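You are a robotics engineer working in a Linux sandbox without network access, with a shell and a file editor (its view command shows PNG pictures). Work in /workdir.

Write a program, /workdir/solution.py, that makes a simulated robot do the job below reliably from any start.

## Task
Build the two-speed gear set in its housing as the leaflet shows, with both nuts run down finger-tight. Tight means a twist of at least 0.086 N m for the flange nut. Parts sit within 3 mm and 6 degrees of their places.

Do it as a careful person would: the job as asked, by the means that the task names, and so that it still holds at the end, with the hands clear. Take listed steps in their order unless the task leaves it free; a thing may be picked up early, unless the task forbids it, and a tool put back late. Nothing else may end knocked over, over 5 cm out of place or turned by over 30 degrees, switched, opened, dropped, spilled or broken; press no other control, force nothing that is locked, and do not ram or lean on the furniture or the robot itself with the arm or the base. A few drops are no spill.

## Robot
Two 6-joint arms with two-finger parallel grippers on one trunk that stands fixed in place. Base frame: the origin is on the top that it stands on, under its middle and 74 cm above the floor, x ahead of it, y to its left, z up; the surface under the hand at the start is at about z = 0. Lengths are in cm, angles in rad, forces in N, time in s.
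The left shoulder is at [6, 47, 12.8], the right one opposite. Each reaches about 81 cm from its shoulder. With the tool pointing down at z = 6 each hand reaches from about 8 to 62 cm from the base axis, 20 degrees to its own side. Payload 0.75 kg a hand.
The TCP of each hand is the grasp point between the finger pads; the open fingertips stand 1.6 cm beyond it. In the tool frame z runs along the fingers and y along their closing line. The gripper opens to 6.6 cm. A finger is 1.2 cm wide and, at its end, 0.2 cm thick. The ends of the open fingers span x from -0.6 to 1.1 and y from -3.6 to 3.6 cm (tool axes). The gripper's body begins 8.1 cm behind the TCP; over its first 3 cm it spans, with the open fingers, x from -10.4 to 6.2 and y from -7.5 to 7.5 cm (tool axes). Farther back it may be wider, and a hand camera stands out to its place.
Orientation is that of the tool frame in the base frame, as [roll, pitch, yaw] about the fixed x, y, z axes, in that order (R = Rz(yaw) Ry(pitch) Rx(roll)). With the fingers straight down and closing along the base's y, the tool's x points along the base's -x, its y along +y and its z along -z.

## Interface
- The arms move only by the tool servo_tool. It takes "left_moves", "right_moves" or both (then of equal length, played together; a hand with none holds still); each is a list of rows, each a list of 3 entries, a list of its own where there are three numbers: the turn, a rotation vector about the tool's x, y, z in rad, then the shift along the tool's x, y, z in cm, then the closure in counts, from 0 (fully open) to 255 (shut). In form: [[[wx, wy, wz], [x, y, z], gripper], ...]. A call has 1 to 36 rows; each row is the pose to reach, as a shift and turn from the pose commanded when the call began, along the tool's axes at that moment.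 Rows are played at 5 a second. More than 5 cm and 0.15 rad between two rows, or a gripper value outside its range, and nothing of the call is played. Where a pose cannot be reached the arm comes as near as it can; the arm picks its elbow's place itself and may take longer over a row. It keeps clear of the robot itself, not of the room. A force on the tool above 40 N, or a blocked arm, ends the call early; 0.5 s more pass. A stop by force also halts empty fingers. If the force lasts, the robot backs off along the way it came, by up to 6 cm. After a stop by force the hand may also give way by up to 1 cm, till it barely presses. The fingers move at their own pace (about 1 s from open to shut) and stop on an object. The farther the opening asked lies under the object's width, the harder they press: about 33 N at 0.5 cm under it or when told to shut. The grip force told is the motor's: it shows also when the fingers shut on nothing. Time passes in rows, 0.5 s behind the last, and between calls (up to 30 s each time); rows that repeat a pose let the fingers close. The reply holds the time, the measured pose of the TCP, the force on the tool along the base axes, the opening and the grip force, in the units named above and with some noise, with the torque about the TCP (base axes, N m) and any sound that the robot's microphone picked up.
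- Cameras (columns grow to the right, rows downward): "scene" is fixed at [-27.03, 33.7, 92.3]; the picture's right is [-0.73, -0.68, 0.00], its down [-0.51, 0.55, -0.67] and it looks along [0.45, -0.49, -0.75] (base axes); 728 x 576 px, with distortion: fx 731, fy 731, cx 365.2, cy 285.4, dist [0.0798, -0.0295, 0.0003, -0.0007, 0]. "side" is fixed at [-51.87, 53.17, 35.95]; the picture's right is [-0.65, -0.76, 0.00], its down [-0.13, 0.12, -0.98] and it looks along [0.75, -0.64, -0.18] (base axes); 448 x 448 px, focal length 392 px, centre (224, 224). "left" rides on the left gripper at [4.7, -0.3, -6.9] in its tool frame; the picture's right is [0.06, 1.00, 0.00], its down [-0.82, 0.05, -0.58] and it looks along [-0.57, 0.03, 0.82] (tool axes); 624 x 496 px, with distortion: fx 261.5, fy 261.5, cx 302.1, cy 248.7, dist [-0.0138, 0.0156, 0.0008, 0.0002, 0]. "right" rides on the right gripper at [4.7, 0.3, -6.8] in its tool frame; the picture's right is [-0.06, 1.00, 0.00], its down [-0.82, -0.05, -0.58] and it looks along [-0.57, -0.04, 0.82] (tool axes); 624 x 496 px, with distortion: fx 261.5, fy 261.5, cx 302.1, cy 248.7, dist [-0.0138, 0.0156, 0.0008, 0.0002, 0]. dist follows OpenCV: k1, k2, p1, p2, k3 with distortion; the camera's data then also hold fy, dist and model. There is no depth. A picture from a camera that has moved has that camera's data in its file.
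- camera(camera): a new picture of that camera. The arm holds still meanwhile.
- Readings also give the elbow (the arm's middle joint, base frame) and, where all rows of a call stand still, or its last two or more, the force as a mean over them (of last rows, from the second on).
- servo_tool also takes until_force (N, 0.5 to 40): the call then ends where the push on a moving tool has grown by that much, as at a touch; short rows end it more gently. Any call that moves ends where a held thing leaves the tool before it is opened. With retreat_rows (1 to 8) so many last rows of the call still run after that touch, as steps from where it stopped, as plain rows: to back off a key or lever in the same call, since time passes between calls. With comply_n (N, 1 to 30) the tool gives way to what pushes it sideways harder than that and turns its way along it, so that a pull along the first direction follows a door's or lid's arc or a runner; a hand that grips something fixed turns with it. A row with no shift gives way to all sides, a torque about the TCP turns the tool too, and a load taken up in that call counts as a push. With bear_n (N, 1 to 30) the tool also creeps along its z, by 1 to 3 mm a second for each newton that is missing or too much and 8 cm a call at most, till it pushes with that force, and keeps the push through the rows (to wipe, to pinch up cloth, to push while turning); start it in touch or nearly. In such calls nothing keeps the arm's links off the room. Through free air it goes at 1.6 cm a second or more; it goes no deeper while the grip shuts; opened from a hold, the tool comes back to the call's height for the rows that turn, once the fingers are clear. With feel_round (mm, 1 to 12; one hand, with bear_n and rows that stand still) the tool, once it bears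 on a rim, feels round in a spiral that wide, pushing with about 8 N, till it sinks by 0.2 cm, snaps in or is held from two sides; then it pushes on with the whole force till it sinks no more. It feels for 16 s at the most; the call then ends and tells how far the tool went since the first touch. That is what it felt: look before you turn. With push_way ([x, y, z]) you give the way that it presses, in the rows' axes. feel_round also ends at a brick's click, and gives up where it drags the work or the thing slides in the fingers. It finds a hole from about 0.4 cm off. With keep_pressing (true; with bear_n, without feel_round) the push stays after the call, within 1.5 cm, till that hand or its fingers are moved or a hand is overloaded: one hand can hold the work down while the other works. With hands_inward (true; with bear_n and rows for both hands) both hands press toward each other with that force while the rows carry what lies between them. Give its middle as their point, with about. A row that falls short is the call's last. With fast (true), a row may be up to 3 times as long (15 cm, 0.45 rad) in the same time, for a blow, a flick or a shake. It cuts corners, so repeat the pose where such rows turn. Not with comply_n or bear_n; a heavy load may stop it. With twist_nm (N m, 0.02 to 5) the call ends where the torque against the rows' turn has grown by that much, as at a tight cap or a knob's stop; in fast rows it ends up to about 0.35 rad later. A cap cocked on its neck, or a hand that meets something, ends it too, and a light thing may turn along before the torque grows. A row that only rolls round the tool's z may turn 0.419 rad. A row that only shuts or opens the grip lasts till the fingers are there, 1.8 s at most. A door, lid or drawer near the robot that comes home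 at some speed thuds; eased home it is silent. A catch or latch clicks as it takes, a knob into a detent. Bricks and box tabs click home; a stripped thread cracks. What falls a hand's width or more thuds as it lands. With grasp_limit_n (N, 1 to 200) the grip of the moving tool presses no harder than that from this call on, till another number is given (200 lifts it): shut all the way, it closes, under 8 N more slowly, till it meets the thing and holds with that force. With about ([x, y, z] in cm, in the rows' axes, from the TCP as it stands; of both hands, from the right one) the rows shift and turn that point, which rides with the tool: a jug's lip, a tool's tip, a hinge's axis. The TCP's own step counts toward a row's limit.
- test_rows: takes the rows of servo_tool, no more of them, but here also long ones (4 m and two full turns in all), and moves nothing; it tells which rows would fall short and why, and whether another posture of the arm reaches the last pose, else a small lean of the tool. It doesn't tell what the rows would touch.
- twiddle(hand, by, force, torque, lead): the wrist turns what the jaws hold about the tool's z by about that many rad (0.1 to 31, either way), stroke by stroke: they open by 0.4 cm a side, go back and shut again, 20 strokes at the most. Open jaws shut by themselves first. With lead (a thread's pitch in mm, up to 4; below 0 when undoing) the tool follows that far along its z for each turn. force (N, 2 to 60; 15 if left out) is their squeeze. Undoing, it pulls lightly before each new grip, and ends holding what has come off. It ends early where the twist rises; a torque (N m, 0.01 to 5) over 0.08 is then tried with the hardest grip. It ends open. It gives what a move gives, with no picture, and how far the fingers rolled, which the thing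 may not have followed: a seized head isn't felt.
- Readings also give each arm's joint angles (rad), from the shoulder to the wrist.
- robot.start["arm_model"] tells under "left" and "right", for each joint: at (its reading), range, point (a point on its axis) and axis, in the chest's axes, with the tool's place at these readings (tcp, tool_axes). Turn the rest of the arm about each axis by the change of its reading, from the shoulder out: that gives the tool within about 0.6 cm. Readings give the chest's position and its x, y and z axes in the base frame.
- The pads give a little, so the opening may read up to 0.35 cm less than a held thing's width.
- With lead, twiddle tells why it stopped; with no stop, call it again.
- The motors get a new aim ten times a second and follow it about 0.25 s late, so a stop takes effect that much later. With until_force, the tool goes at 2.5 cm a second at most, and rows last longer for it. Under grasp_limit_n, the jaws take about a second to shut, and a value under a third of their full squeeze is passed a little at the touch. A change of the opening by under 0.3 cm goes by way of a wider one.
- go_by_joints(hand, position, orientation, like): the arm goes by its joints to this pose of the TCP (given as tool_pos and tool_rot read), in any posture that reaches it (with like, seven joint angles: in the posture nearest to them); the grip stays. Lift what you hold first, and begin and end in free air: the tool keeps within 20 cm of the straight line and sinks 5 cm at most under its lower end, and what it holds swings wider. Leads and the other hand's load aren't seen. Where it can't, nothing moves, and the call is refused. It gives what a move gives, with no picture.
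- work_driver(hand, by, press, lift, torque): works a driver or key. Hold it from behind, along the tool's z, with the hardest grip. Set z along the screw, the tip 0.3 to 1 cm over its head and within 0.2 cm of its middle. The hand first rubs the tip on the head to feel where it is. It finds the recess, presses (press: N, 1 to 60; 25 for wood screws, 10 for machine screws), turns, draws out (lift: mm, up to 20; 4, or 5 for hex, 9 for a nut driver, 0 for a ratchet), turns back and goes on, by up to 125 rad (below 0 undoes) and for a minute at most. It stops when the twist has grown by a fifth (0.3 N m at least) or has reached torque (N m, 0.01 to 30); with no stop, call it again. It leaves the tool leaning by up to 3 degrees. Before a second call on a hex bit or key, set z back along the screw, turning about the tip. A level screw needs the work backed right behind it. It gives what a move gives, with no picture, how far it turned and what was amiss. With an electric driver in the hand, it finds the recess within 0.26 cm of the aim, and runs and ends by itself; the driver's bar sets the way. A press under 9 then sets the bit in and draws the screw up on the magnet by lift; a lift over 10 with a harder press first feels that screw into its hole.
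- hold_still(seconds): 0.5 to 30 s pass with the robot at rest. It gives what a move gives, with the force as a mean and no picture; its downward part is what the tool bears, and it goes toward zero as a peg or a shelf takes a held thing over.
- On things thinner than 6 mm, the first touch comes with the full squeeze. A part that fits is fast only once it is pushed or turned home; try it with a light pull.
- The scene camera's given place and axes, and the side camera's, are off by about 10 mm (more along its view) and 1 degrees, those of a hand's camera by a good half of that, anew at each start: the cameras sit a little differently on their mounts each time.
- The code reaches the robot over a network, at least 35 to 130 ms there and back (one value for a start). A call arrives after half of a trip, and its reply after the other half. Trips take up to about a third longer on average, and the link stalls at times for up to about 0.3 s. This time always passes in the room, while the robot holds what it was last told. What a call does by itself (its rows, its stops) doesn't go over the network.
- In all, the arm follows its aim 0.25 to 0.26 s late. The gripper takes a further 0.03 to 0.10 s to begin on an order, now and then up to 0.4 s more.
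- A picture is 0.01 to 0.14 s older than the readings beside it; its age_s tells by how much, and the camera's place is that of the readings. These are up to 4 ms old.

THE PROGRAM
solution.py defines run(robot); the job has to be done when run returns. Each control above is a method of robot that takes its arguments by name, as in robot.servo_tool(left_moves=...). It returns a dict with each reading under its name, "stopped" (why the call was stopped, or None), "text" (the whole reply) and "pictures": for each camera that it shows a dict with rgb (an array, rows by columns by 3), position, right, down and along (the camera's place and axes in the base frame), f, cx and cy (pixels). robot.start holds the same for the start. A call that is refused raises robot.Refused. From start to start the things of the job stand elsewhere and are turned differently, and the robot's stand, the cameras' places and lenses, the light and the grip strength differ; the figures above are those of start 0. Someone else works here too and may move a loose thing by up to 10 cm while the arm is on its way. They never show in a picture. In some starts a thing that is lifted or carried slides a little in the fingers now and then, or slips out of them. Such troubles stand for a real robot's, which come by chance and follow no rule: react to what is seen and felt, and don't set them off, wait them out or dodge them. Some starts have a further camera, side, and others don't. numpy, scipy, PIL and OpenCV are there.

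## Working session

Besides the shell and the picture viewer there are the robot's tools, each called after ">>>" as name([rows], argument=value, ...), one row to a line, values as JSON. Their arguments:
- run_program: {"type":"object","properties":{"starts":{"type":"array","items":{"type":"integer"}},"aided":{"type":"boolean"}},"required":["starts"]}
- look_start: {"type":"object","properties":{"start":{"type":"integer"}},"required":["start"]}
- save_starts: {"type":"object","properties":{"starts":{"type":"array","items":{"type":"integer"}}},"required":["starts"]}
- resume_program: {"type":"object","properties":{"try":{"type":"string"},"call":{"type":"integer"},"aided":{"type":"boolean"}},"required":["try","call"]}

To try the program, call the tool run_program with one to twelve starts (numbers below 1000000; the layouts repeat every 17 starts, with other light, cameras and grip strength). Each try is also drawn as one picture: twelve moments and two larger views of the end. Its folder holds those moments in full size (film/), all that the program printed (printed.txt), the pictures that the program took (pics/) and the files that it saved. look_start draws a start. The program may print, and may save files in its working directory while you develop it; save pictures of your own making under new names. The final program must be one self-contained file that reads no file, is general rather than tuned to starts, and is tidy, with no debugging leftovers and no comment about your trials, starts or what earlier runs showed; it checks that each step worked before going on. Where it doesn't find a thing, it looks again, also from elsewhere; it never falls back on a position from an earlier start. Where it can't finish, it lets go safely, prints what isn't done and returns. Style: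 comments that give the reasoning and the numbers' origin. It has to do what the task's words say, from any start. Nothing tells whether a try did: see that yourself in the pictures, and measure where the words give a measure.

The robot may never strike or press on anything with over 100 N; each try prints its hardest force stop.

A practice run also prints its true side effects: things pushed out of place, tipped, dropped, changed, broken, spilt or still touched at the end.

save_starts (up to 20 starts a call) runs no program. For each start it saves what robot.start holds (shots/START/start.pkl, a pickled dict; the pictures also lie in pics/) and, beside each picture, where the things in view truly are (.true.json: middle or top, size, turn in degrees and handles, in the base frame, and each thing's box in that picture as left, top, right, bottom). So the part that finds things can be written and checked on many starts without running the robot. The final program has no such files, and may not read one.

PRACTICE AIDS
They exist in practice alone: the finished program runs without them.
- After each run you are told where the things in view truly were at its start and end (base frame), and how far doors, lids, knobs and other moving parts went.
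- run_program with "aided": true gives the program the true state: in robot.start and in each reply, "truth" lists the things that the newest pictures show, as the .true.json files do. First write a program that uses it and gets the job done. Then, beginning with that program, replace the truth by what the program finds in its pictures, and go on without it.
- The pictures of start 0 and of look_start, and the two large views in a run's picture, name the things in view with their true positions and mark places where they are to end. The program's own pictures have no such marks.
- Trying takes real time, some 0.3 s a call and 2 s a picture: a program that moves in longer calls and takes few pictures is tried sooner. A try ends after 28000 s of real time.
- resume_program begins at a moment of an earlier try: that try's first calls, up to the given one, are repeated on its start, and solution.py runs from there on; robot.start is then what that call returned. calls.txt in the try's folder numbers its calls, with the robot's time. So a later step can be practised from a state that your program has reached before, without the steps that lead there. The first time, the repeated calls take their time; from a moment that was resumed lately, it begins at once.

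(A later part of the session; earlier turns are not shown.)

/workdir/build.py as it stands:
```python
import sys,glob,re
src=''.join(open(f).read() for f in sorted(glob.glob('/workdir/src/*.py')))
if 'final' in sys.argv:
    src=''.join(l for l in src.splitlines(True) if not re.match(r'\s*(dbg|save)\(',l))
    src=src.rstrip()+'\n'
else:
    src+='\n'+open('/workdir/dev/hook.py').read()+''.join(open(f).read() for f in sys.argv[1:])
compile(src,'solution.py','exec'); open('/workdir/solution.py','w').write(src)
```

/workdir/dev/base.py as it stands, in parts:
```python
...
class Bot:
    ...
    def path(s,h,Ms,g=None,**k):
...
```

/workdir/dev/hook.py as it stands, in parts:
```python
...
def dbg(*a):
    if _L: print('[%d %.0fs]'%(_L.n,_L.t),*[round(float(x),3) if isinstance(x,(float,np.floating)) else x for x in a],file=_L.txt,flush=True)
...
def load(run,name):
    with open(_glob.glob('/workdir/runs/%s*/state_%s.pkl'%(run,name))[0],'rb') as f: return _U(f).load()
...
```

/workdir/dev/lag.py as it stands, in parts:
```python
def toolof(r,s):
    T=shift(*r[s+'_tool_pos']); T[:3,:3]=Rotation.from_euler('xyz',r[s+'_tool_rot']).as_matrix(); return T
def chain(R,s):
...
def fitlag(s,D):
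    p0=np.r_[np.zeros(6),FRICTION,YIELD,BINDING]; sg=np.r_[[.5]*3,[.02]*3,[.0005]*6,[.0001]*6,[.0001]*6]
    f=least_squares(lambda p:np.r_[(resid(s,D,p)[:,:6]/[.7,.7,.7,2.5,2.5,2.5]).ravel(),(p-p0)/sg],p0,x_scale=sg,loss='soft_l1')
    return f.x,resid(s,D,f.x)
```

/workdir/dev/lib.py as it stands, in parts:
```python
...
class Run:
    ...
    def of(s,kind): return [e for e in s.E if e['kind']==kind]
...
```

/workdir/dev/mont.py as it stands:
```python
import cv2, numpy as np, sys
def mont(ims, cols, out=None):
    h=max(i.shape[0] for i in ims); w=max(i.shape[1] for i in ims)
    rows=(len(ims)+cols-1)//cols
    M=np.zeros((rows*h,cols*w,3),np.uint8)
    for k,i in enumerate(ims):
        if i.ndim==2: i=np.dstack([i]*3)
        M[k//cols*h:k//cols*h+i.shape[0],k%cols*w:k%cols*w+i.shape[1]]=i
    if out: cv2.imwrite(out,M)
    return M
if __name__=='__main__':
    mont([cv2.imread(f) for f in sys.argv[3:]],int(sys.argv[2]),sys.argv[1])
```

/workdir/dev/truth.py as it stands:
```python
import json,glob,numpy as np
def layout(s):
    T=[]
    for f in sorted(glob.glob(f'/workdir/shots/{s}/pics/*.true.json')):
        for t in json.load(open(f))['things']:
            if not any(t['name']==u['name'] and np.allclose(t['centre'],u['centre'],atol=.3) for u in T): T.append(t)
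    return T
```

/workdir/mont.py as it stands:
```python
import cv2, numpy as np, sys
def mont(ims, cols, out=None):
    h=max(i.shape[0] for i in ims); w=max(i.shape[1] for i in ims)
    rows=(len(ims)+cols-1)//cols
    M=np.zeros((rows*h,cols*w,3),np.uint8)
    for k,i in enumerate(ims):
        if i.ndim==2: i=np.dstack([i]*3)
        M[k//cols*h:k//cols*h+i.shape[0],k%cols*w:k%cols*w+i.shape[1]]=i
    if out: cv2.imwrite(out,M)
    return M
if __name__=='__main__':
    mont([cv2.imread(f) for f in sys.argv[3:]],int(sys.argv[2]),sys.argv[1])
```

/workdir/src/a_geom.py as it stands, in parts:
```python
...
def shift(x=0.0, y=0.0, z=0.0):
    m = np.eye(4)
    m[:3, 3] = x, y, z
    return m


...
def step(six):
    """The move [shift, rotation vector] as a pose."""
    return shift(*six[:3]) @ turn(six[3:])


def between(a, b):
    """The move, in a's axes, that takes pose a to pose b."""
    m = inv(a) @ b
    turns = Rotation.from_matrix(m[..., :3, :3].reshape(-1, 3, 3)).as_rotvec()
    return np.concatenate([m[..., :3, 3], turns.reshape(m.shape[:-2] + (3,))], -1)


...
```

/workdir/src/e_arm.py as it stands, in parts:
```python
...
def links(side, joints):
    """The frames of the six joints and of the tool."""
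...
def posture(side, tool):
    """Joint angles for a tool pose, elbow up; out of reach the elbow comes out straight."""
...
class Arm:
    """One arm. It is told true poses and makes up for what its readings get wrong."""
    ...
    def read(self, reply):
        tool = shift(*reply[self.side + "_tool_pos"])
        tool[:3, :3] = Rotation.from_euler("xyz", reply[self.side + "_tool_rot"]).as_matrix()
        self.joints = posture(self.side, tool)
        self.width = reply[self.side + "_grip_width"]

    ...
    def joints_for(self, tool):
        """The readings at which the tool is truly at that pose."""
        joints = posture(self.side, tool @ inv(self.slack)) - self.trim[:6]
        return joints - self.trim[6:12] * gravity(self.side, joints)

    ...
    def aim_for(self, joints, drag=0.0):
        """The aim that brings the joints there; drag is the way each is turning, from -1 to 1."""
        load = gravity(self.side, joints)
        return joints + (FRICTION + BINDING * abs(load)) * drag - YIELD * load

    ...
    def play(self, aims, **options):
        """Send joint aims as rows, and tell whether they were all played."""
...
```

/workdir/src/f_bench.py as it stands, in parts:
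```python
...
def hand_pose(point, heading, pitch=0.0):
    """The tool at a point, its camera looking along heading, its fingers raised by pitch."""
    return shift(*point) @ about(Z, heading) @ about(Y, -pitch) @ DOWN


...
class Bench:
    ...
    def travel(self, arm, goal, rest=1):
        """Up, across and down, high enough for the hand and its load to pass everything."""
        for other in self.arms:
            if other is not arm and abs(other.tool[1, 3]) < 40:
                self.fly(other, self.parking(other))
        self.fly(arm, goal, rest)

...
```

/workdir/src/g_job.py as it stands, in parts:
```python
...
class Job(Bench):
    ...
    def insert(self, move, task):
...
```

```bash
cd /workdir && cat runs/013_start15/dbg.txt | cut -d']' -f2-
```

```text
 fly left [31.  2. 14.] room 1.904 z 17.014 2
 A aim   0.0   0.0   0.0   0.0   0.0   0.0 | q  -0.7   1.0  -4.4  -1.7   4.4  -0.7
 A aim   0.0   0.0   0.0   0.0   0.0   0.0 | q  -0.6   1.2  -5.1  -1.7   4.9  -0.5
 A aim   0.0   0.0   0.0   0.0   0.0   0.0 | q  -0.7   1.6  -6.0  -1.7   5.5  -0.6
 A aim   0.0   0.0   0.0   0.0   0.0   0.0 | q  -0.5   1.8  -6.4  -1.7   5.6  -0.4
 A aim   0.0   0.0   0.0   0.0   0.0   0.0 | q  -0.3   2.0  -7.1  -1.7   6.1  -0.3
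 A aim   0.0   0.0   0.0   0.0   0.0   0.0 | q  -0.1   1.2  -6.1  -2.2   5.0  -0.1
 B aim   0.0   0.0   0.0   0.0   0.0   0.0 | q   0.1   1.4  -6.8  -2.2   5.5   0.1
 B aim   0.0   0.0   0.0   0.0   0.0   0.0 | q   0.4   2.8 -10.1  -2.2   7.5   0.4
 B aim   0.0   0.0   0.0   0.0   0.0   0.0 | q   0.5   3.0 -10.8  -2.2   7.9   0.6
 B aim   0.0   0.0   0.0   0.0   0.0   0.0 | q   0.5   3.0 -10.8  -2.2   7.9   0.6
 B aim   0.0   0.0   0.0   0.0   0.0   0.0 | q   0.7   3.2 -11.5  -2.2   8.4   0.8
 B aim   0.0   0.0   0.0   0.0   0.0   0.0 | q   0.9   3.4 -12.1  -2.2   8.9   1.0
 C aim   0.0   0.0   0.0   0.0   1.5   0.0 | q   0.5   2.4 -10.4  -1.5   5.4   0.6
 C aim   0.0   0.0   0.0   0.0   3.0   0.0 | q   0.6   1.2  -4.3  -1.5   0.6   0.7
 C aim   0.0   0.0   0.0   0.0   4.5   0.0 | q   0.7   0.8  -3.7  -1.5   0.3   0.8
 C aim   0.0   0.0   0.0   0.0   6.0   0.0 | q   1.5   1.3  -4.2  -3.2   1.3   1.6
 C aim   0.0   0.0   0.0   0.0   7.5   0.0 | q   1.2   1.3   1.2  -2.5   7.1   1.2
 C aim   0.0   0.0   0.0   0.0   9.0   0.0 | q   1.2   1.3   0.9  -2.5   7.4   1.2
 C aim   0.0   0.0   0.0   0.0  10.5   0.0 | q   1.4   1.5   0.2  -2.5   7.9   1.4
 C aim   0.0   0.0   0.0   0.0  12.0   0.0 | q   1.6   0.7   1.2  -3.0   6.8   1.6
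 C aim   0.0   0.0   0.0   0.0  10.5   0.0 | q   1.6   0.7   1.2  -3.0   6.8   1.6
 C aim   0.0   0.0   0.0   0.0   9.0   0.0 | q   1.6   0.7   0.9  -3.0   7.1   1.6
 C aim   0.0   0.0   0.0   0.0   7.5   0.0 | q   1.1   0.6   1.0  -1.5   9.6   1.1
 C aim   0.0   0.0   0.0   0.0   6.0   0.0 | q   1.5   0.1   1.6  -2.0   8.7   0.5
 C aim   0.0   0.0   0.0   0.0   4.5   0.0 | q   1.7   0.3   0.6  -2.4   2.9   0.8
 C aim   0.0   0.0   0.0   0.0   3.0   0.0 | q   1.7   0.2   0.3  -2.4   3.2   0.8
 C aim   0.0   0.0   0.0   0.0   1.5   0.0 | q   1.8  -0.1   0.6  -2.4   3.3   0.9
 C aim   0.0   0.0   0.0   0.0   0.0   0.0 | q   1.8  -0.2   0.3  -2.4   3.6   0.9
 D aim   0.0   8.0   0.0   0.0   0.0   0.0 | q   1.9   0.4  -1.1  -2.4  -1.4   1.0
 D aim  -0.0  -8.0  -0.0  -0.0  -0.0  -0.0 | q   2.0   0.0  -0.4  -2.4  -1.7   1.1
 D aim   0.0   8.0   0.0   0.0   0.0   0.0 | q   1.8   0.2  -0.7  -1.9  -0.7   0.8
 D aim  -0.0  -8.0  -0.0  -0.0  -0.0  -0.0 | q   2.0  -0.6   0.3  -1.9  -1.0   1.0
 D aim   0.0   8.0   0.0   0.0   0.0   0.0 | q   1.6  -0.1  -0.9  -0.8  -4.3   0.7
 D aim  -0.0  -8.0  -0.0  -0.0  -0.0  -0.0 | q   2.3   1.4  -3.4  -3.9   3.2   1.4
 D aim   0.0   8.0   0.0   0.0   0.0   0.0 | q   1.9   2.4  -3.8  -2.2   1.5   0.9
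 D aim  -0.0  -8.0  -0.0  -0.0  -0.0  -0.0 | q   1.9   4.0  -6.1  -1.6   5.4   0.9
 D aim   0.0   8.0   0.0   0.0   0.0   0.0 | q   2.1   3.6  -6.1  -1.5  -0.1   1.1
 D aim  -0.0  -8.0  -0.0  -0.0  -0.0  -0.0 | q   2.0   4.0  -6.8  -1.5   0.2   1.0
 E aim   0.0   0.0   0.0   0.0   0.0   0.0 | q   2.4  -7.4  -6.8  -2.8   3.1   1.5
 E aim   0.0   0.0   0.0   0.0   0.0   0.0 | q   1.9 -13.8  -6.2  -2.4   1.7   1.0
 E aim   0.0   0.0   0.0   0.0   0.0   0.0 | q   1.7 -20.1   6.4  -2.9  -5.5   0.8
 E aim   0.0   0.0   0.0   0.0   0.0   0.0 | q   1.7   0.1 -12.6  -2.3   4.5   0.8
 E aim   0.0   0.0   0.0   0.0   0.0   0.0 | q   2.5  -5.0 -16.5  -2.2  -0.4   1.5
 E aim   0.0   0.0   0.0   0.0   0.0   0.0 | q   1.5  -5.7 -13.7   0.2  -0.5  -0.5
 E aim   0.0   0.0   0.0   0.0   0.0   0.0 | q   2.1 -10.7 -13.1  -2.2   1.9   0.1
 E aim   0.0   0.0   0.0   0.0   0.0   0.0 | q   2.0 -21.2   7.7  -1.8  -9.8   0.1
 F aim   0.0   0.0   0.0   0.0   0.0   0.0 | q   1.7 -14.6   6.8  -1.8   0.8  -0.2
 F aim   0.0   0.0   0.0   0.0   0.0   0.0 | q   0.4 -13.4   1.1   0.9   3.6  -1.6
 F aim   0.0   0.0   0.0   0.0   0.0   0.0 | q  -0.2 -14.4  -3.5  -0.1  -0.5  -2.2
 F aim   0.0   0.0   0.0   0.0   0.0   0.0 | q   0.4 -12.2  -6.3  -0.6  -0.8  -1.6
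 F aim   0.0   0.0   0.0   0.0   0.0   0.0 | q   0.6 -11.3  -6.1  -0.6   6.2  -1.4
 F aim   0.0   0.0   0.0   0.0   0.0   0.0 | q   0.3 -13.9  -9.3   2.1   4.7  -1.7
 F aim   0.0   0.0   0.0   0.0   0.0   0.0 | q  -0.2 -16.7   7.4  -1.6 -11.7  -2.1
 F aim   0.0   0.0   0.0   0.0   0.0   0.0 | q   1.6 -21.3   7.2  -0.4  -8.8  -0.4
```

```bash
cd /workdir && cat > t.py <<'E'
import sys; sys.path.insert(0,'dev')
exec(open('dev/lib.py').read()); exec(open('dev/lag.py').read())
R=Run('013'); s='left'; D=chain(R,s)[1:]
F=lambda x:' '.join('%5.1f'%max(min(v,99),-99) for v in x)
G=lambda x:' '.join('%3.0f'%max(min(v,99),-99) for v in x)
J=lambda r:np.delete(r['left_joint angles'],2)
T0=D[0][2]; j0=J(D[0][3])
for d in D:
    T=d[2]; j=J(d[3]); K=links(s,j)[-1]
    if abs(j-j0)[1]<.03: print(d[0],'pos',F((T[:3,3]-T0[:3,3])*10),'rot',G(T0[:3,:3]@between(T0,T)[3:]*1e3),'| joints',G((j-j0)*1e3),'| fk-read',F((K[:3,3]-T[:3,3])*10),'F',G(d[3]['left_force']))
E
python t.py
```

```text
1 pos   0.0   0.0   0.0 rot   0  -0   0 | joints   0   0   0   0   0   0 | fk-read   0.0  99.0   0.1 F  -5  13  -3
2 pos  -0.6  -0.4   0.8 rot   0   2   0 | joints   0   0  -4   2   4   0 | fk-read   0.3  99.0   0.5 F  -2   3  -2
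3 pos  -0.5  -0.4   0.9 rot   0   2   0 | joints   0   0  -4   2   4   0 | fk-read   0.2  99.0   0.4 F  -1   3  -3
4 pos  -0.5  -0.5   1.0 rot   0   2   0 | joints   0   0  -4   2   4   0 | fk-read   0.2  99.0   0.3 F  -2   2  -0
5 pos  -0.4  -0.5   1.0 rot   0   2   0 | joints   0   0  -4   2   4   0 | fk-read   0.1  99.0   0.3 F  -2   2  -0
6 pos  -0.3  -0.5   1.1 rot   0   2   0 | joints   0   0  -4   2   4   0 | fk-read  -0.0  99.0   0.2 F  -2   2  -1
7 pos  -0.3  -0.5   1.2 rot  -1   2   0 | joints   0   0  -4   2   4   0 | fk-read  -0.0  99.0   0.1 F  -2   2  -1
8 pos  -0.2  -0.5   1.3 rot  -1   2   0 | joints   0   0  -4   2   4   0 | fk-read  -0.1  99.0   0.0 F   0   2  -2
9 pos   0.1  -0.7   1.6 rot  -1   2   0 | joints   0   0  -6   2   4   0 | fk-read  -0.2  99.0   0.3 F  -2   2  -0
10 pos   0.2  -0.7   1.7 rot  -1   2   0 | joints   0   0  -6   2   4   0 | fk-read  -0.3  99.0   0.2 F  -1   1  -1
11 pos   0.2  -0.7   1.7 rot  -1   2   0 | joints   0   0  -6   2   4   0 | fk-read  -0.3  99.0   0.2 F  -1   1  -0
12 pos   0.3  -0.7   1.8 rot  -1   2   0 | joints   0   0  -6   2   4   0 | fk-read  -0.4  99.0   0.1 F  -1   1  -1
13 pos   0.4  -0.7   1.9 rot  -1   2   0 | joints  -2   0  -6   2   4   0 | fk-read   0.4  99.0   0.0 F  -1   0  -0
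14 pos   0.5  -1.0   1.9 rot  -3   0   0 | joints  -2   0  -6   2   2   0 | fk-read   0.5  99.0   0.0 F   2  -3   1
15 pos   0.4  -0.7   0.7 rot  -3   0   0 | joints  -2   0  -2   2  -1   0 | fk-read   0.5  99.0   0.0 F   5  -8   2
16 pos   0.4  -0.6   0.7 rot  -3   0   0 | joints  -2   0  -2   2  -1   0 | fk-read   0.5  99.0   0.0 F   4 -10   2
17 pos   0.4  -0.5   0.6 rot  -3   2   0 | joints  -2   0  -2   2  -1   0 | fk-read   0.5  99.0   0.1 F   4  -7   2
18 pos  -0.7   1.5  -1.0 rot   7   7   0 | joints  -2   0   5   2   4   0 | fk-read   0.4  99.0  -0.3 F  -0   1  -0
19 pos  -0.7   1.5  -0.9 rot   7   7   0 | joints  -2   0   5   2   6   0 | fk-read   0.2  99.0  -0.4 F  -1   0  -2
20 pos  -0.6   1.5  -0.8 rot   7   7   0 | joints  -2   0   3   2   6   0 | fk-read   0.3  99.0   0.1 F  -1   0  -1
21 pos  -0.6   1.5  -0.7 rot   6   7   0 | joints  -2   0   3   2   6   0 | fk-read   0.3  99.0  -0.0 F  -1   0  -0
22 pos  -0.6   1.5  -0.7 rot   6   7   0 | joints  -2   0   3   2   6   0 | fk-read   0.3  99.0  -0.0 F   1  -4   0
23 pos  -0.6   1.5  -0.6 rot   6   7   0 | joints  -2   0   3   2   6   0 | fk-read   0.3  99.0  -0.1 F   2  -4   0
24 pos  -0.8   2.0  -0.6 rot   9   7   0 | joints  -2   0   3   2   7   0 | fk-read   0.4  99.0  -0.1 F  -0   1  -2
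25 pos  -0.7   2.0  -0.5 rot   8   7   1 | joints  -2  -2   3   2   7   0 | fk-read   0.3  99.0   0.8 F  -1   1  -2
26 pos   0.0   0.8  -0.3 rot   2   4   1 | joints  -2  -2   3   2   0   0 | fk-read   0.2  99.0   0.6 F  -1   3  -2
27 pos   0.0   0.8  -0.2 rot   2   4   1 | joints  -2  -2   3   2   0   0 | fk-read   0.2  99.0   0.5 F  -2   1  -2
28 pos   0.0   0.9  -0.1 rot   2   4   1 | joints  -2  -2   3   2   2   0 | fk-read   0.1  99.0   0.4 F  -4   7  -3
29 pos   0.0   0.9   0.0 rot   2   4   1 | joints  -2  -2   3   2   2   0 | fk-read   0.1  99.0   0.3 F  -4   7  -2
30 pos   0.7  -0.2   0.1 rot  -3   1   1 | joints  -2  -2   1   2  -3   0 | fk-read   0.0  99.0   0.8 F  -3   4  -2
31 pos   0.7  -0.1   0.1 rot  -3   1   1 | joints  -2  -2   1   2  -3   0 | fk-read   0.0  99.0   0.8 F   4  -8   0
32 pos   0.6   0.0   0.1 rot  -2   1   1 | joints  -2  -2   1   2  -3   0 | fk-read   0.1  99.0   0.8 F  -4   8  -2
33 pos   0.6   0.2   0.2 rot  -2   1   1 | joints  -2  -2   1   2  -1   0 | fk-read  -0.1  99.0   0.7 F  -1   2  -2
34 pos   1.1  -0.6   0.3 rot  -5  -2   1 | joints  -2  -2   1   2  -7   0 | fk-read   0.0  99.0   0.6 F  -2   3   1
35 pos   0.4   0.1   0.3 rot  -1   4   1 | joints  -2  -2   1   4  -1   0 | fk-read  -0.2  99.0   0.6 F  -2   3  -3
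36 pos   0.7  -0.2  -0.1 rot  -1   2   1 | joints  -2   0   1   2  -3   0 | fk-read   0.1  99.0  -0.1 F  -6  11  -2
37 pos   0.7   0.1  -0.2 rot   2   3   1 | joints  -2   2  -2   2   2   0 | fk-read  -0.1  99.0  -0.1 F  -1   1  -2
38 pos   1.3  -0.8   0.0 rot  -3   0   1 | joints  -2   2  -2   2  -3   0 | fk-read  -0.2  99.0  -0.3 F  -2   4  -1
39 pos   1.3  -0.9   0.0 rot  -3   0   1 | joints  -2   2  -2   2  -3   0 | fk-read  -0.2  99.0  -0.3 F   1  -2  -2
40 pos   0.9  -0.3   5.8 rot -11  -3   1 | joints  -2  -9  -2   4  -1   0 | fk-read  -0.4  99.0  -0.5 F  -1   3   0
41 pos   0.8  -0.4   8.9 rot -17  -7   1 | joints  -2 -16  -2   4  -1   0 | fk-read  -0.4  99.0   0.0 F  -2   3   0
42 pos   0.0   0.6   8.3 rot -18  -7   1 | joints  -2 -23  10   4  -8  -2 | fk-read  -0.2  99.0   0.6 F   2  -2   3
43 pos   1.2  -1.3   3.7 rot  -8  -2   1 | joints  -2  -2  -7   4   2   0 | fk-read  -0.5  99.0  -0.4 F  -6  11  -3
44 pos   2.4  -2.6   7.5 rot -20  -9   1 | joints  -2  -7 -12   2  -3   0 | fk-read  -0.4  99.0  -0.2 F  -0  -1   3
45 pos   2.1  -2.1   7.0 rot -17 -10   2 | joints  -2  -7 -11   0  -1   0 | fk-read  -0.0  99.0   0.0 F  -1   4   0
46 pos   1.6  -1.6   9.4 rot -20  -9   2 | joints  -2 -14  -7   2  -3   0 | fk-read  -0.1  99.0  -0.0 F   1  -3   4
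47 pos   0.6   0.3   8.5 rot -21 -10   2 | joints  -2 -23  10   2 -12   0 | fk-read  -0.0  99.0   0.4 F   1  -3   4
49 pos  -0.4   1.8   5.4 rot  -7  -2   2 | joints  -2 -16  10   2  -1   0 | fk-read  -0.1  99.0  -0.1 F  -6  10  -2
51 pos  -0.2   1.2   6.5 rot  -7  -5   2 | joints   0 -14   3   0   2   2 | fk-read  -0.4  99.0  -0.1 F  -4   9  -2
53 pos   0.2  -0.6   8.4 rot -16  -9   2 | joints   0 -16  -2   2  -1   2 | fk-read  -0.3  99.0   0.5 F   0   1   2
55 pos   0.7  -1.1   8.1 rot -17  -9   2 | joints   0 -14  -2   0  -3   2 | fk-read  -0.3  99.0  -0.2 F  -1   0   2
57 pos   0.1   0.2   7.6 rot -10  -5   2 | joints   0 -10  -6   0   6   2 | fk-read  -0.1  99.0  -0.6 F  -2   4   0
59 pos   0.9  -0.4   9.9 rot -15 -11   2 | joints   0 -16  -6   0   2   2 | fk-read  -0.6  99.0   0.2 F  -0   0   2
61 pos  -0.1  -0.7   6.3 rot -19  -9   2 | joints   0 -17  10   4 -14   2 | fk-read  -0.3  99.0  -0.5 F   1  -2   3
63 pos   0.6   0.4   8.7 rot -20 -11   2 | joints  -2 -23  10   2 -12   0 | fk-read  -0.0  99.0   0.2 F  -1  -2   3
```

```bash
cd /workdir && cat > x.py <<'E'
def dev_run(robot):
    job=load('011_start15',0); arm=job.arms[0]; arm.aim_gain=.6
    job.travel(arm,hand_pose((31,2,14),1.57))
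    F=lambda x:' '.join('%5.1f'%v for v in x)
    def test(tag,zs,n=7,**k):
        o=[]
        for i in range(n):
            r=robot.servo_tool(left_moves=[[[0,0,0],[0,0,z],0] for z in zs],**k); arm.read(r); T=links('left',arm.joints)[-1]
            if i==0: T0=T
            o.append(np.r_[between(T0,T)*[10,10,10,1e3,1e3,1e3],r['left_force']])
        o=np.array(o); dbg(tag,'std',F(o.std(0)),'last',F(o[-1,:6]))
    test('plain',[-3,-3,-3,0,0,0])
    test('ramp',[-3,-3,-3,-2,-1,-.5,-.25,-.12,-.06,-.03,-.01,0,0])
    test('until',[-3,-3,-3,0,0,0],until_force=40)
    test('fast',[-3,-3,-3,0,0,0],fast=True)
    test('comply',[-3,-3,-3,0,0,0],comply_n=30)
    test('plain',[-3,-3,-3,0,0,0])
E
python build.py x.py
```

```text
(no output)
```

>>> resume_program(try="011_start15", call=56)

```text
start 15: the program ran to its end; ended at 213 s after 43 calls; force stops 0; side effects: none; picture: runs/014_start15/film.png
truly, at the start (base frame, cm): ball bearing middle [26.3, 17.7, 0.5], turned -66.0 degrees; ball bearing middle [25.7, 41.5, 0.5], turned 41.0 degrees; ball bearing middle [49.3, 14.7, 0.5], turned -120.0 degrees; ball bearing middle [21.4, 31.6, 0.5], turned -40.0 degrees; input shaft middle [41.0, 27.5, 5.0], turned -25.0 degrees; output shaft middle [41.0, 22.5, 5.0], turned -12.0 degrees; small drive gear middle [28.7, 31.0, 0.7], turned 87.0 degrees; large driven gear middle [12.4, -18.8, 0.7], turned 32.0 degrees; large drive gear middle [21.6, -20.2, 0.7], turned 57.0 degrees; small driven gear middle [6.3, 14.3, 0.7], turned 126.0 degrees; spacer sleeve middle [15.1, -5.5, 1.0], turned -38.0 degrees; grooved shift collar middle [47.9, -4.2, 1.0], turned -163.0 degrees; shift fork middle [24.0, -30.2, 1.2], turned -77.0 degrees;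 shift rail middle [41.0, 17.5, 3.8], turned 92.0 degrees; bearing plate middle [41.8, -19.4, 0.5], turned 10.0 degrees; flange nut middle [50.4, 21.8, 0.5], turned 91.0 degrees
truly, at the end (base frame, cm): ball bearing middle [26.3, 17.7, 0.5], turned -66.0 degrees; ball bearing middle [25.7, 41.5, 0.5], turned 41.0 degrees; ball bearing middle [49.3, 14.7, 0.5], turned -120.0 degrees; ball bearing middle [21.4, 31.6, 0.5], turned -40.0 degrees; input shaft middle [41.0, 27.5, 5.0], turned -25.0 degrees; output shaft middle [41.0, 22.5, 5.0], turned -12.0 degrees; small drive gear middle [28.7, 31.0, 0.7], turned 87.0 degrees; large driven gear middle [12.4, -18.8, 0.7], turned 32.0 degrees; large drive gear middle [21.6, -20.2, 0.7], turned 57.0 degrees; small driven gear middle [6.3, 14.3, 0.7], turned 126.0 degrees; spacer sleeve middle [15.1, -5.5, 1.0], turned -38.0 degrees; grooved shift collar middle [47.9, -4.2, 1.0], turned -163.0 degrees; shift fork middle [24.0, -30.2, 1.2], turned -77.0 degrees; shift rail middle [41.0, 17.5, 3.8], turned 92.0 degrees; bearing plate middle [41.8, -19.4, 0.5], turned 10.0 degrees; flange nut middle [50.4, 21.8, 0.5], turned 91.0 degrees
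calls 43 sim 212.5 real 95 cpu 0
```

```bash
cd /workdir && cat runs/014_start15/dbg.txt | cut -c1-250 | uniq -f3 | head -30
```

```text
[0 0s] fly left [31.  2. 14.] room 1.904 z 17.014 2
[8 125s] plain std   1.5   0.7   3.1   3.1   5.6   0.7   0.7   1.6   0.6 last   4.7  -2.2  -6.0   7.0  13.0   1.1
[15 148s] ramp std   0.2   0.3   0.7   0.9   1.2   0.5   1.9   2.8   1.2 last   0.1   0.9  -1.1  -0.0   1.0   0.0
[22 174s] until std   1.3   0.7   3.1   3.3   5.7   0.4   1.8   2.7   0.6 last   0.6   0.3   1.2   2.0   3.0   1.0
[29 187s] fast std   1.0   0.7   2.5   3.1   4.7   0.9   1.6   2.2   0.4 last  -0.6  -0.3   2.8  -1.0  -1.0  -2.0
[36 200s] comply std   0.2   0.1   0.8   0.9   1.3   0.7   0.5   1.1   0.5 last   0.5  -0.2  -2.1   1.0   3.0   2.0
[43 212s] plain std   0.5   0.3   1.3   1.5   2.7   0.6   0.6   1.7   0.4 last   1.2  -0.0  -2.1   3.0   7.0  -0.9
```

```bash
cd /workdir && cat > x.py <<'E'
def dev_run(robot):
    job=load('011_start15',0); arm=job.arms[0]; arm.aim_gain=.6
    P=hand_pose((31,2,14),1.57)
    job.travel(arm,P)
    F=lambda x:' '.join('%5.1f'%v for v in x)
    def test(tag,parts,tiny=0,n=14,**k):
        o=[]; rng=np.random.default_rng(1)
        for i in range(n):
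            T=shift(*rng.uniform(-.25,.25,3))@P; q=arm.joints_for(T); a=arm.aim_for(q,np.clip((q-arm.joints)/.0007,-1,1))
            aims=[arm.aim+(a-arm.aim)*p+tiny*(len(parts)-1-j)*np.eye(6)[1] for j,p in enumerate(parts)]
            arm.play(aims,**k); arm.aim+=.1*(arm.joints-q)
            o.append(between(T,arm.tool)*[10,10,10,1e3,1e3,1e3])
        o=np.array(o); dbg(tag,'std',F(o.std(0)),'mean',F(o.mean(0)))
    test('V0',[.5,1,1])
    test('V1',[.5,1,1,1,1,1],tiny=.0003)
    test('V2',[.5,.75,.88,.94,.97,1])
    test('V3',[.5,1,1],comply_n=30)
    test('V4',[.2,.4,.6,.8,1,1])
    test('V0',[.5,1,1])
E
python build.py x.py
```

```text
(no output)
```

>>> resume_program(try="011_start15", call=56)

```text
start 15: the program ran to its end; ended at 240 s after 85 calls; force stops 0; side effects: none; picture: runs/015_start15/film.png
truly, at the start (base frame, cm): ball bearing middle [26.3, 17.7, 0.5], turned -66.0 degrees; ball bearing middle [25.7, 41.5, 0.5], turned 41.0 degrees; ball bearing middle [49.3, 14.7, 0.5], turned -120.0 degrees; ball bearing middle [21.4, 31.6, 0.5], turned -40.0 degrees; input shaft middle [41.0, 27.5, 5.0], turned -25.0 degrees; output shaft middle [41.0, 22.5, 5.0], turned -12.0 degrees; small drive gear middle [28.7, 31.0, 0.7], turned 87.0 degrees; large driven gear middle [12.4, -18.8, 0.7], turned 32.0 degrees; large drive gear middle [21.6, -20.2, 0.7], turned 57.0 degrees; small driven gear middle [6.3, 14.3, 0.7], turned 126.0 degrees; spacer sleeve middle [15.1, -5.5, 1.0], turned -38.0 degrees; grooved shift collar middle [47.9, -4.2, 1.0], turned -163.0 degrees; shift fork middle [24.0, -30.2, 1.2], turned -77.0 degrees; shift rail middle [41.0, 17.5, 3.8], turned 92.0 degrees; bearing plate middle [41.8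, -19.4, 0.5], turned 10.0 degrees; flange nut middle [50.4, 21.8, 0.5], turned 91.0 degrees
truly, at the end (base frame, cm): ball bearing middle [26.3, 17.7, 0.5], turned -66.0 degrees; ball bearing middle [25.7, 41.5, 0.5], turned 41.0 degrees; ball bearing middle [49.3, 14.7, 0.5], turned -120.0 degrees; ball bearing middle [21.4, 31.6, 0.5], turned -40.0 degrees; input shaft middle [41.0, 27.5, 5.0], turned -25.0 degrees; output shaft middle [41.0, 22.5, 5.0], turned -12.0 degrees; small drive gear middle [28.7, 31.0, 0.7], turned 87.0 degrees; large driven gear middle [12.4, -18.8, 0.7], turned 32.0 degrees; large drive gear middle [21.6, -20.2, 0.7], turned 57.0 degrees; small driven gear middle [6.3, 14.3, 0.7], turned 126.0 degrees; spacer sleeve middle [15.1, -5.5, 1.0], turned -38.0 degrees; grooved shift collar middle [47.9, -4.2, 1.0], turned -163.0 degrees; shift fork middle [24.0, -30.2, 1.2], turned -77.0 degrees; shift rail middle [41.0, 17.5, 3.8], turned 92.0 degrees; bearing plate middle [41.8, -19.4, 0.5], turned 10.0 degrees; flange nut middle [50.4, 21.8, 0.5], turned 91.0 degrees
calls 85 sim 240.2 real 126 cpu 1
```

```bash
cd /workdir && cat runs/015_start15/dbg.txt | cut -c1-250 | uniq -f3 | head -30
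```

```text
[0 0s] fly left [31.  2. 14.] room 1.904 z 17.014 2
[15 129s] V0 std   0.7   0.8   1.1   1.9   3.7   3.1 mean  -0.1  -0.4  -0.0   0.9   0.8  -0.7
[29 155s] V1 std   0.9   0.4   1.7   2.5   5.4   2.5 mean  -0.0  -0.4   0.4  -0.2  -0.7   0.5
[43 180s] V2 std   0.6   0.6   0.9   1.5   3.3   3.7 mean   0.1   0.2  -0.1   0.4   0.5   0.1
[57 198s] V3 std   0.5   0.6   0.4   1.6   2.3   0.7 mean   0.1  -0.3   0.5  -0.1  -0.2   0.9
[71 223s] V4 std   0.7   0.8   1.4   2.9   4.6   3.6 mean  -0.1  -0.2   0.2  -0.7   0.2   0.0
[85 240s] V0 std   0.8   0.8   0.9   1.8   2.1   2.4 mean  -0.1   0.0  -0.0   0.2   0.5  -0.5
```

```bash
cd /workdir && cat > t.py <<'E'
import sys; sys.path.insert(0,'dev')
exec(open('dev/lib.py').read()); exec(open('dev/lag.py').read())
R=Run('015'); s='left'; D=chain(R,s)
p,r=fitlag(s,D[:1]+D[1:]); 
P=R.of('play')
F=lambda x:' '.join('%5.1f'%max(min(v,99),-99) for v in x)
C={e['call']:e for e in R.of('call')}
for a,e in zip(P,P[1:]):
    if 40<e['call']<60: 
        arm=Arm.__new__(Arm); arm.side=s
        print(e['call'],'%.1f'%(e['t']-a['t']),'lag',F((e['aim']-arm.aim_for(e['joints']))*1e3),'| dq',F((e['joints']-a['joints'])*1e3),C[e['call']]['reply']['left_force'],C[e['call']]['reply']['left_wrist_torque'])
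print(F((arm.aim_for(e['joints'],1)-arm.aim_for(e['joints']))*1e3))
print(C[50]['reply']['text'][:300])
E
python t.py
```

```text
41 1.8 lag   4.4 -11.9   7.8   1.5   2.7  10.8 | dq   7.4  -7.7   6.9   0.0   0.8   0.4 [7.2, -12.9, 2.0] [-0.01, 0.01, 0.1]
42 1.8 lag  -7.4  -9.2   3.9   1.4   0.6  -6.7 | dq  -4.5  -8.9  22.2   0.0 -13.3   0.5 [6.0, -9.7, 0.0] [0.07, 0.05, -0.04]
43 1.9 lag  -4.0   8.4   0.3  -0.2  -3.6  -3.3 | dq  -2.7   7.1 -14.8   1.6  12.5  -2.8 [-2.8, 6.6, -1.2] [0.05, 0.04, -0.04]
44 1.2 lag   4.6 -16.1   9.2  -2.5  -1.8   6.2 | dq   6.3  -3.1  19.7  -0.4 -17.4   6.3 [6.7, -13.8, 2.0] [0.09, 0.04, 0.06]
45 1.2 lag   3.3  10.4  -5.5   1.4   0.1   4.0 | dq   0.8  17.6 -34.9  -3.9  18.4   2.8 [-7.1, 11.7, -2.9] [-0.13, -0.06, 0.11]
46 1.2 lag  -5.7 -13.1   5.2  -0.2   3.3  -7.0 | dq   0.1  -6.9   8.4   5.0  -6.8   0.0 [7.2, -12.7, 2.4] [0.14, 0.0, -0.06]
47 1.2 lag  -6.5 -16.0  10.3  -2.9  -1.5  -7.8 | dq  -4.3 -12.4  21.6  -0.8  -6.4  -4.4 [7.6, -14.0, 2.6] [0.12, -0.01, -0.11]
48 1.2 lag   5.7   2.3   5.2  -2.3  -4.7   0.9 | dq   0.1  -0.6   4.4  -0.6   1.2   0.1 [-2.1, 2.4, -0.3] [-0.1, -0.05, 0.1]
49 1.2 lag  -6.0   7.6   1.3  -2.0  -6.4  -7.3 | dq   0.1  20.8 -37.6   0.0  16.8   0.1 [-5.9, 11.8, -3.0] [-0.1, -0.06, -0.07]
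50 1.3 lag  -5.6 -15.5   9.4  -1.0   1.4  -7.0 | dq  -1.9  -9.4  11.0  -1.0  -9.2  -1.9 [7.3, -12.4, 1.7] [-0.02, 0.0, -0.06]
51 1.2 lag   3.6 -11.1   1.9   2.6   5.8  -2.6 | dq   2.1  -8.1   9.8  -1.2   0.1   2.1 [6.1, -12.2, 2.3] [0.12, 0.02, 0.11]
52 1.3 lag   4.8  12.6  -6.2   2.1   0.3   3.3 | dq   5.7   6.3  -5.1   1.3  -3.1   6.7 [-5.2, 8.1, -1.7] [0.04, 0.14, 0.07]
53 1.2 lag  -5.6  15.7 -16.0   1.2  10.4  -7.9 | dq  -7.7   0.4  -3.3  -0.1   2.9  -7.7 [-5.3, 11.5, -2.9] [-0.12, -0.02, -0.09]
54 1.2 lag   6.5  12.9  -8.2  -0.3   0.5  -4.4 | dq  -0.7   6.4  -8.3   1.6   6.7  -1.7 [-6.7, 11.2, -3.0] [-0.07, -0.06, -0.01]
55 1.2 lag   5.5 -17.2  14.3  -2.4  -3.5   5.0 | dq   5.6  -3.9   0.3  -0.6   0.5   5.6 [6.1, -13.1, 1.0] [-0.09, -0.02, 0.1]
56 1.2 lag  -6.0 -17.7  13.8  -1.9  -3.9  -7.3 | dq  -4.8  -5.7  18.8  -0.4 -11.7  -4.8 [7.4, -12.8, 1.3] [0.09, 0.07, -0.09]
57 1.3 lag  -3.8 -10.1   2.6   0.2   4.8  -6.7 | dq   0.1  -9.8   8.3  -1.0  -0.3   0.1 [6.5, -13.1, 1.9] [0.04, 0.05, -0.07]
58 1.8 lag   4.6  11.7   5.6  -2.2   1.5   2.3 | dq   4.9   4.3  10.1   4.7 -12.4   6.7 [-1.8, 0.7, 0.9] [-0.12, -0.02, 0.1]
59 1.8 lag   4.4  11.5  -5.7  -3.4   0.9  -5.3 | dq  -0.3  17.5 -38.3  -2.3  21.0  -2.2 [-7.0, 11.9, -2.9] [-0.08, -0.11, -0.06]
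  4.8  13.4   7.8   1.7   1.7   5.2
time_s: 189.0
left_tool_pos: [30.54, 2.09, 13.97]
left_tool_rot: [3.136, 0.009, -1.599]
left_force: [7.3, -12.4, 1.7]
left_wrist_torque: [-0.02, 0.0, -0.06]
left_grip_width: 6.6
left_grip_force: 0.1
left_joint angles: [1.07, 0.578, 0.0, 1.016, 0.002, 1.557, 2.613]
left_elbow: [16.3, 28.2, 34.69]
rig
```

```bash
cd /workdir && cat > t.py <<'E'
import sys; sys.path.insert(0,'dev')
exec(open('dev/lib.py').read()); exec(open('dev/lag.py').read())
R=Run('015'); s='left'; D=chain(R,s)
P=R.of('play')
# rebuild the chain from the believed aim after the first call
C=links(s,P[0]['aim'])[-1]; arm=Arm.__new__(Arm); arm.side=s; ql=P[0]['joints']; al=P[0]['aim']
F=lambda x:' '.join('%5.1f'%max(min(v,99),-99) for v in x)
for e in R.of('call')[1:]:
    w,t,g=e['args']['left_moves'][-1]; C=C@step(np.r_[t,w]); a=posture(s,C); q=posture(s,toolof(e['reply'],s))
    dq=q-ql; res=(arm.aim_for(q,np.sign(dq))-a)*1e3; res[abs(dq)<.0025]=np.nan
    if e['call']<16 or 43<e['call']<58: print(e['call'],'res',F(res),'| da',F((a-al)[[0,1,2,4]]*1e3),'| row',F(np.array(t)*10),F(np.array(w)*1e3))
    ql,al=q,a
E
python t.py
```

```text
2 res   nan   nan -17.5   0.7   6.7   nan | da  -0.6 -31.8  27.8 -10.4 | row  -4.0   1.5  -7.9  11.6  10.0  12.0
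3 res   nan  -5.9  10.9   nan  -8.7   7.0 | da   0.5  43.7 -49.0  19.7 | row   6.0  -3.0   7.8 -10.5 -10.5   0.6
4 res   nan   nan   nan  -3.4   nan   1.9 | da  -0.6 -27.5  12.5   0.1 | row  -2.5   1.9 -10.4   7.4  12.9 -11.0
5 res   6.7  -5.0  12.9   nan -12.9   2.0 | da  -5.3 -17.7  33.3 -14.4 | row  -2.6   3.8   0.9   2.5  -2.8   0.2
6 res   nan  -4.3   9.7   0.6  -4.9   nan | da   2.4  29.6 -16.7   2.2 | row   2.3  -2.8  10.2  -7.5 -13.1  10.7
7 res   nan  -4.2  12.3   nan -10.2   nan | da  -1.9  14.3 -26.4  11.8 | row   3.6  -0.1  -0.6  -3.0   2.1   0.3
8 res   nan  -7.0   0.9  -2.7  -7.7   nan | da  -0.8 -32.2   6.8   2.4 | row  -2.0   1.7 -14.5  11.4  19.9  -1.8
9 res   nan  -8.5  15.2   nan   nan   1.5 | da  10.6  -1.0  14.7   1.3 | row  -5.9  -3.6   3.9  -4.2 -15.0  -7.5
10 res   0.9   nan   nan   nan -13.1   2.5 | da   7.1  27.5 -13.8  -8.2 | row   2.6  -5.2  10.0  -4.8  -3.6  -0.2
11 res   5.1  -6.7  18.0   nan -13.9   7.1 | da -17.8   3.9 -13.7  13.7 | row   4.8   8.1  -2.1  -3.4  -2.6  -1.2
12 res   nan  -1.0   6.6   nan  -1.5  -1.5 | da   4.8   3.8  -1.3  -2.5 | row  -0.5  -2.5   1.6  -0.0   0.1  -3.6
13 res   nan  -1.8   3.7   nan   nan   nan | da  10.9 -34.4  23.2  -4.3 | row  -6.7  -2.5 -10.7   7.8  13.3   4.3
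14 res   nan  -1.9   4.2   nan  -3.2   nan | da -16.0  -6.4  19.1 -12.6 | row   2.5   7.2   2.4   2.5  -1.5  -0.4
15 res   nan  -6.2  16.2   nan -14.9   nan | da   0.4  -2.3  -2.4   8.0 | row  -1.1   0.4  -1.9  -1.6  -2.9   6.4
44 res   3.9  -0.2   6.9   nan  -7.1   0.8 | da  14.9 -28.2  29.6 -16.3 | row  -6.4  -4.4  -5.5   5.3  14.2   0.9
45 res   nan   0.5   6.2  -3.6  -5.7   2.8 | da  -0.5  43.7 -49.7  20.4 | row   5.9  -3.2   7.6  -7.5 -12.3   1.3
46 res   nan  -2.8  10.9   1.1 -12.1   nan | da  -9.0 -30.5  19.2  -3.7 | row  -1.2   5.2  -9.9  10.8  11.1  -2.1
47 res   5.7   0.2   5.9   nan  -7.7   4.6 | da  -5.3 -15.3  26.7 -10.8 | row  -1.3   4.7   0.2  -3.6   1.4  -0.2
48 res   nan   nan  10.4   nan   nan   nan | da  12.2  17.3  -0.1  -2.1 | row  -2.5  -5.7   8.8  -7.5 -13.0  -3.7
49 res   nan   3.8  -0.6   nan   0.7   nan | da -11.5  26.1 -42.1  15.0 | row   8.1   2.1   0.8   0.6   0.8   3.5
50 res   nan   0.3   6.1   nan  -9.6   nan | da  -1.7 -32.8  19.8  -2.2 | row  -3.2   2.9 -10.9   7.5  13.3  -0.1
51 res   nan  -3.8  13.3   nan   nan   nan | da  11.2  -3.8   2.7   4.8 | row  -4.5  -4.6  -1.2   0.5  -4.5  -4.9
52 res   4.3  -0.6   6.2   nan  -9.2   4.7 | da   6.8  29.9 -13.5  -8.3 | row   2.4  -5.6  11.3  -3.3  -7.5   5.6
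53 res   5.1   nan  16.2   nan -16.2   5.7 | da -18.1   3.6 -13.4  13.4 | row   4.9   8.1  -2.2  -2.8  -2.5  -1.0
54 res   nan  -1.1   9.0   nan  -7.2   nan | da  11.3   3.7  -1.1  -2.4 | row  -2.3  -5.5   1.6   0.2  -0.4  -9.8
55 res   3.6   2.0   nan   nan   nan   3.5 | da   4.7 -34.0  22.6  -3.6 | row  -4.9   0.7 -10.6   5.2  14.3  10.3
56 res   5.4   2.9   2.0   nan  -5.8   5.4 | da -16.2  -6.5  19.0 -12.3 | row   2.8   7.9   2.4  -0.5  -0.0  -0.9
57 res   nan  -4.2  12.7   nan   nan   nan | da   2.2  -2.5  -2.3   8.2 | row  -1.7  -0.5  -2.0  -0.7  -3.4  -1.7
```

```bash
cd /workdir && python - <<'E'
s=open('x.py').read()
s=s.replace("tiny*(len(parts)-1-j)*np.eye(6)[1]","tiny*((len(parts)-1-j)%2)*np.eye(6)[5]")
s=s[:s.index("    test('V0'")]+"""    test('V5',[.5,1,1,1],tiny=.012,n=20)
    test('V6',[.5,1,1,1],tiny=.04,n=20)
    test('V7',[.5,.8,1,1,1,1],tiny=.04,n=20,comply_n=30)
"""
open('x.py','w').write(s)
E
python build.py x.py
```

```text
(no output)
```

>>> resume_program(try="011_start15", call=56)

```text
start 15: the program ran to its end; ended at 206 s after 61 calls; force stops 0; side effects: none; picture: runs/016_start15/film.png
truly, at the start (base frame, cm): ball bearing middle [26.3, 17.7, 0.5], turned -66.0 degrees; ball bearing middle [25.7, 41.5, 0.5], turned 41.0 degrees; ball bearing middle [49.3, 14.7, 0.5], turned -120.0 degrees; ball bearing middle [21.4, 31.6, 0.5], turned -40.0 degrees; input shaft middle [41.0, 27.5, 5.0], turned -25.0 degrees; output shaft middle [41.0, 22.5, 5.0], turned -12.0 degrees; small drive gear middle [28.7, 31.0, 0.7], turned 87.0 degrees; large driven gear middle [12.4, -18.8, 0.7], turned 32.0 degrees; large drive gear middle [21.6, -20.2, 0.7], turned 57.0 degrees; small driven gear middle [6.3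, 14.3, 0.7], turned 126.0 degrees; spacer sleeve middle [15.1, -5.5, 1.0], turned -38.0 degrees; grooved shift collar middle [47.9, -4.2, 1.0], turned -163.0 degrees; shift fork middle [24.0, -30.2, 1.2], turned -77.0 degrees; shift rail middle [41.0, 17.5, 3.8], turned 92.0 degrees; bearing plate middle [41.8, -19.4, 0.5], turned 10.0 degrees; flange nut middle [50.4, 21.8, 0.5], turned 91.0 degrees
truly, at the end (base frame, cm): ball bearing middle [26.3, 17.7, 0.5], turned -66.0 degrees; ball bearing middle [25.7, 41.5, 0.5], turned 41.0 degrees; ball bearing middle [49.3, 14.7, 0.5], turned -120.0 degrees; ball bearing middle [21.4, 31.6, 0.5], turned -40.0 degrees; input shaft middle [41.0, 27.5, 5.0], turned -25.0 degrees; output shaft middle [41.0, 22.5, 5.0], turned -12.0 degrees; small drive gear middle [28.7, 31.0, 0.7], turned 87.0 degrees; large driven gear middle [12.4, -18.8, 0.7], turned 32.0 degrees; large drive gear middle [21.6, -20.2, 0.7], turned 57.0 degrees; small driven gear middle [6.3, 14.3, 0.7], turned 126.0 degrees; spacer sleeve middle [15.1, -5.5, 1.0], turned -38.0 degrees; grooved shift collar middle [47.9, -4.2, 1.0], turned -163.0 degrees; shift fork middle [24.0, -30.2, 1.2], turned -77.0 degrees; shift rail middle [41.0, 17.5, 3.8], turned 92.0 degrees; bearing plate middle [41.8, -19.4, 0.5], turned 10.0 degrees; flange nut middle [50.4, 21.8, 0.5], turned 91.0 degrees
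calls 61 sim 206.3 real 98 cpu 1
```

```bash
cd /workdir && cat runs/016_start15/dbg.txt | cut -c1-250 | uniq -f3 | head -30; sed -i "s/Run('015')/Run('016')/; s/if e\['call'\]<16 or 43<e\['call'\]<58/if 21<e['call']<36 or 41<e['call']<56/; s/,'| row'.*/)/" t.py; python t.py
```

```text
[0 0s] fly left [31.  2. 14.] room 1.904 z 17.014 2
[21 141s] V5 std   0.6   0.7   0.6   1.4   2.0   3.8 mean  -0.1  -0.4   0.2  -0.7   0.7   1.9
[41 170s] V6 std   0.7   0.5   0.9   1.9   2.5   6.0 mean   0.2  -0.1   0.3  -0.1  -0.0   1.4
[61 206s] V7 std   0.6   0.4   0.6   2.5   3.4   6.9 mean   0.1  -0.0  -0.4   0.3   0.3   0.4
22 res   nan  -4.0  10.7   nan  -9.2   2.5 | da -12.4  -4.9  13.8  -8.8
23 res   nan  -0.7   5.2   1.2  -5.1  13.0 | da   0.6  44.0 -50.0  20.6
24 res   nan  -2.4   9.6   nan -11.6   2.4 | da   7.3 -30.7  19.7  -4.0
25 res   3.4  -4.1  10.9   nan  -8.6   1.8 | da -13.0 -15.3  26.7 -10.9
26 res   nan   4.6  -0.5   nan   nan  14.5 | da  12.5  29.3 -16.0  -2.1
27 res   nan   2.7   1.7  -3.7  -7.9   5.6 | da  -9.4  13.5 -25.5  15.2
28 res   nan   0.4   5.1   2.8  -7.3   0.8 | da  -3.7 -32.7  19.4   2.0
29 res   nan  -1.2   8.0   nan  -3.7  12.5 | da  11.2  -4.0   2.9   0.1
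30 res   5.3   nan  15.8  -3.9 -14.6  18.4 | da   7.1  29.3   3.0  -8.3
31 res   3.4   1.5   2.6  -1.4  -2.6   3.2 | da -18.2   4.1 -30.5  14.2
32 res   nan   nan   nan   nan  -6.7   8.2 | da  11.4 -10.4  16.1  -7.3
33 res   3.6  -3.2  10.7   nan -11.8  12.6 | da   4.7 -20.6   7.7  -0.3
34 res   5.2  -7.9  18.1   nan -16.5   2.8 | da -16.2  -5.8  17.7 -11.5
35 res   nan   6.7  -3.1   1.5  -2.2  11.8 | da   1.2  25.3 -19.2   9.1
42 res   4.8  -5.1  10.7   1.3  -9.6   5.8 | da -12.4  -4.5  13.9  -9.0
43 res   nan   3.0  -3.7   nan   3.4  17.1 | da   5.1  44.2 -49.9  20.4
44 res   nan  -4.7   8.1  -3.2  -9.0  -1.1 | da  -0.2 -30.7  20.1  -4.7
45 res   4.3  -5.0   8.7   0.3  -9.6  10.0 | da -10.0 -14.8  26.5 -11.0
46 res   nan   1.4   0.4  -2.9   0.8  16.3 | da  12.4  29.4 -15.8   0.5
47 res   nan   0.6   2.3   0.1  -5.0   4.1 | da -11.6  14.1 -25.9  12.2
48 res   nan  -3.3   5.3  -3.1   1.4  15.3 | da  -1.6 -32.4  19.2   0.7
49 res   nan  -4.8   9.2   0.0  -9.7   2.7 | da  11.3  -3.7   2.9  -1.8
50 res   4.0  -0.6   4.3  -3.9 -12.7  17.6 | da   7.1  29.9 -13.1  -5.1
51 res   2.7  -0.2   3.7   0.8  -4.5   4.0 | da -18.1   3.8 -13.8  14.0
52 res   3.7   3.0   nan  -2.0   nan  16.6 | da  11.5   3.0  16.0  -7.1
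53 res   4.4  -5.7  11.0   nan -12.7   7.1 | da   4.4 -34.3   7.4  -0.5
54 res   5.6  -4.7  10.1  -4.6 -11.7   1.1 | da -16.3  -5.4  17.3 -11.3
55 res   1.9   3.9  -4.0   1.0  -4.3  15.3 | da   0.7  24.3 -18.6   8.8
```

```bash
cd /workdir && cat > t.py <<'E'
import sys; sys.path.insert(0,'dev')
exec(open('dev/lib.py').read())
R=Run('012'); ims=[]
for n,(x,y) in (('54_left',(305,145)),('56_left',(312,185)),('78_left',(312,200)),('81_left',(312,140)),('83_left',(312,160)),('91_left',(312,130))):
    im=cv2.imread(f'{R.dir}/im/{n}.png'); im=cv2.LUT(im,(255*np.clip(np.arange(256)/160,0,1)**.55).astype('u1'))
    ims.append(cv2.resize(im[y-70:y+70,x-45:x+45],None,fx=4,fy=4,interpolation=cv2.INTER_CUBIC))
mont(ims,3,'v/a.png')
E
python t.py
```

```text
(no output)
```

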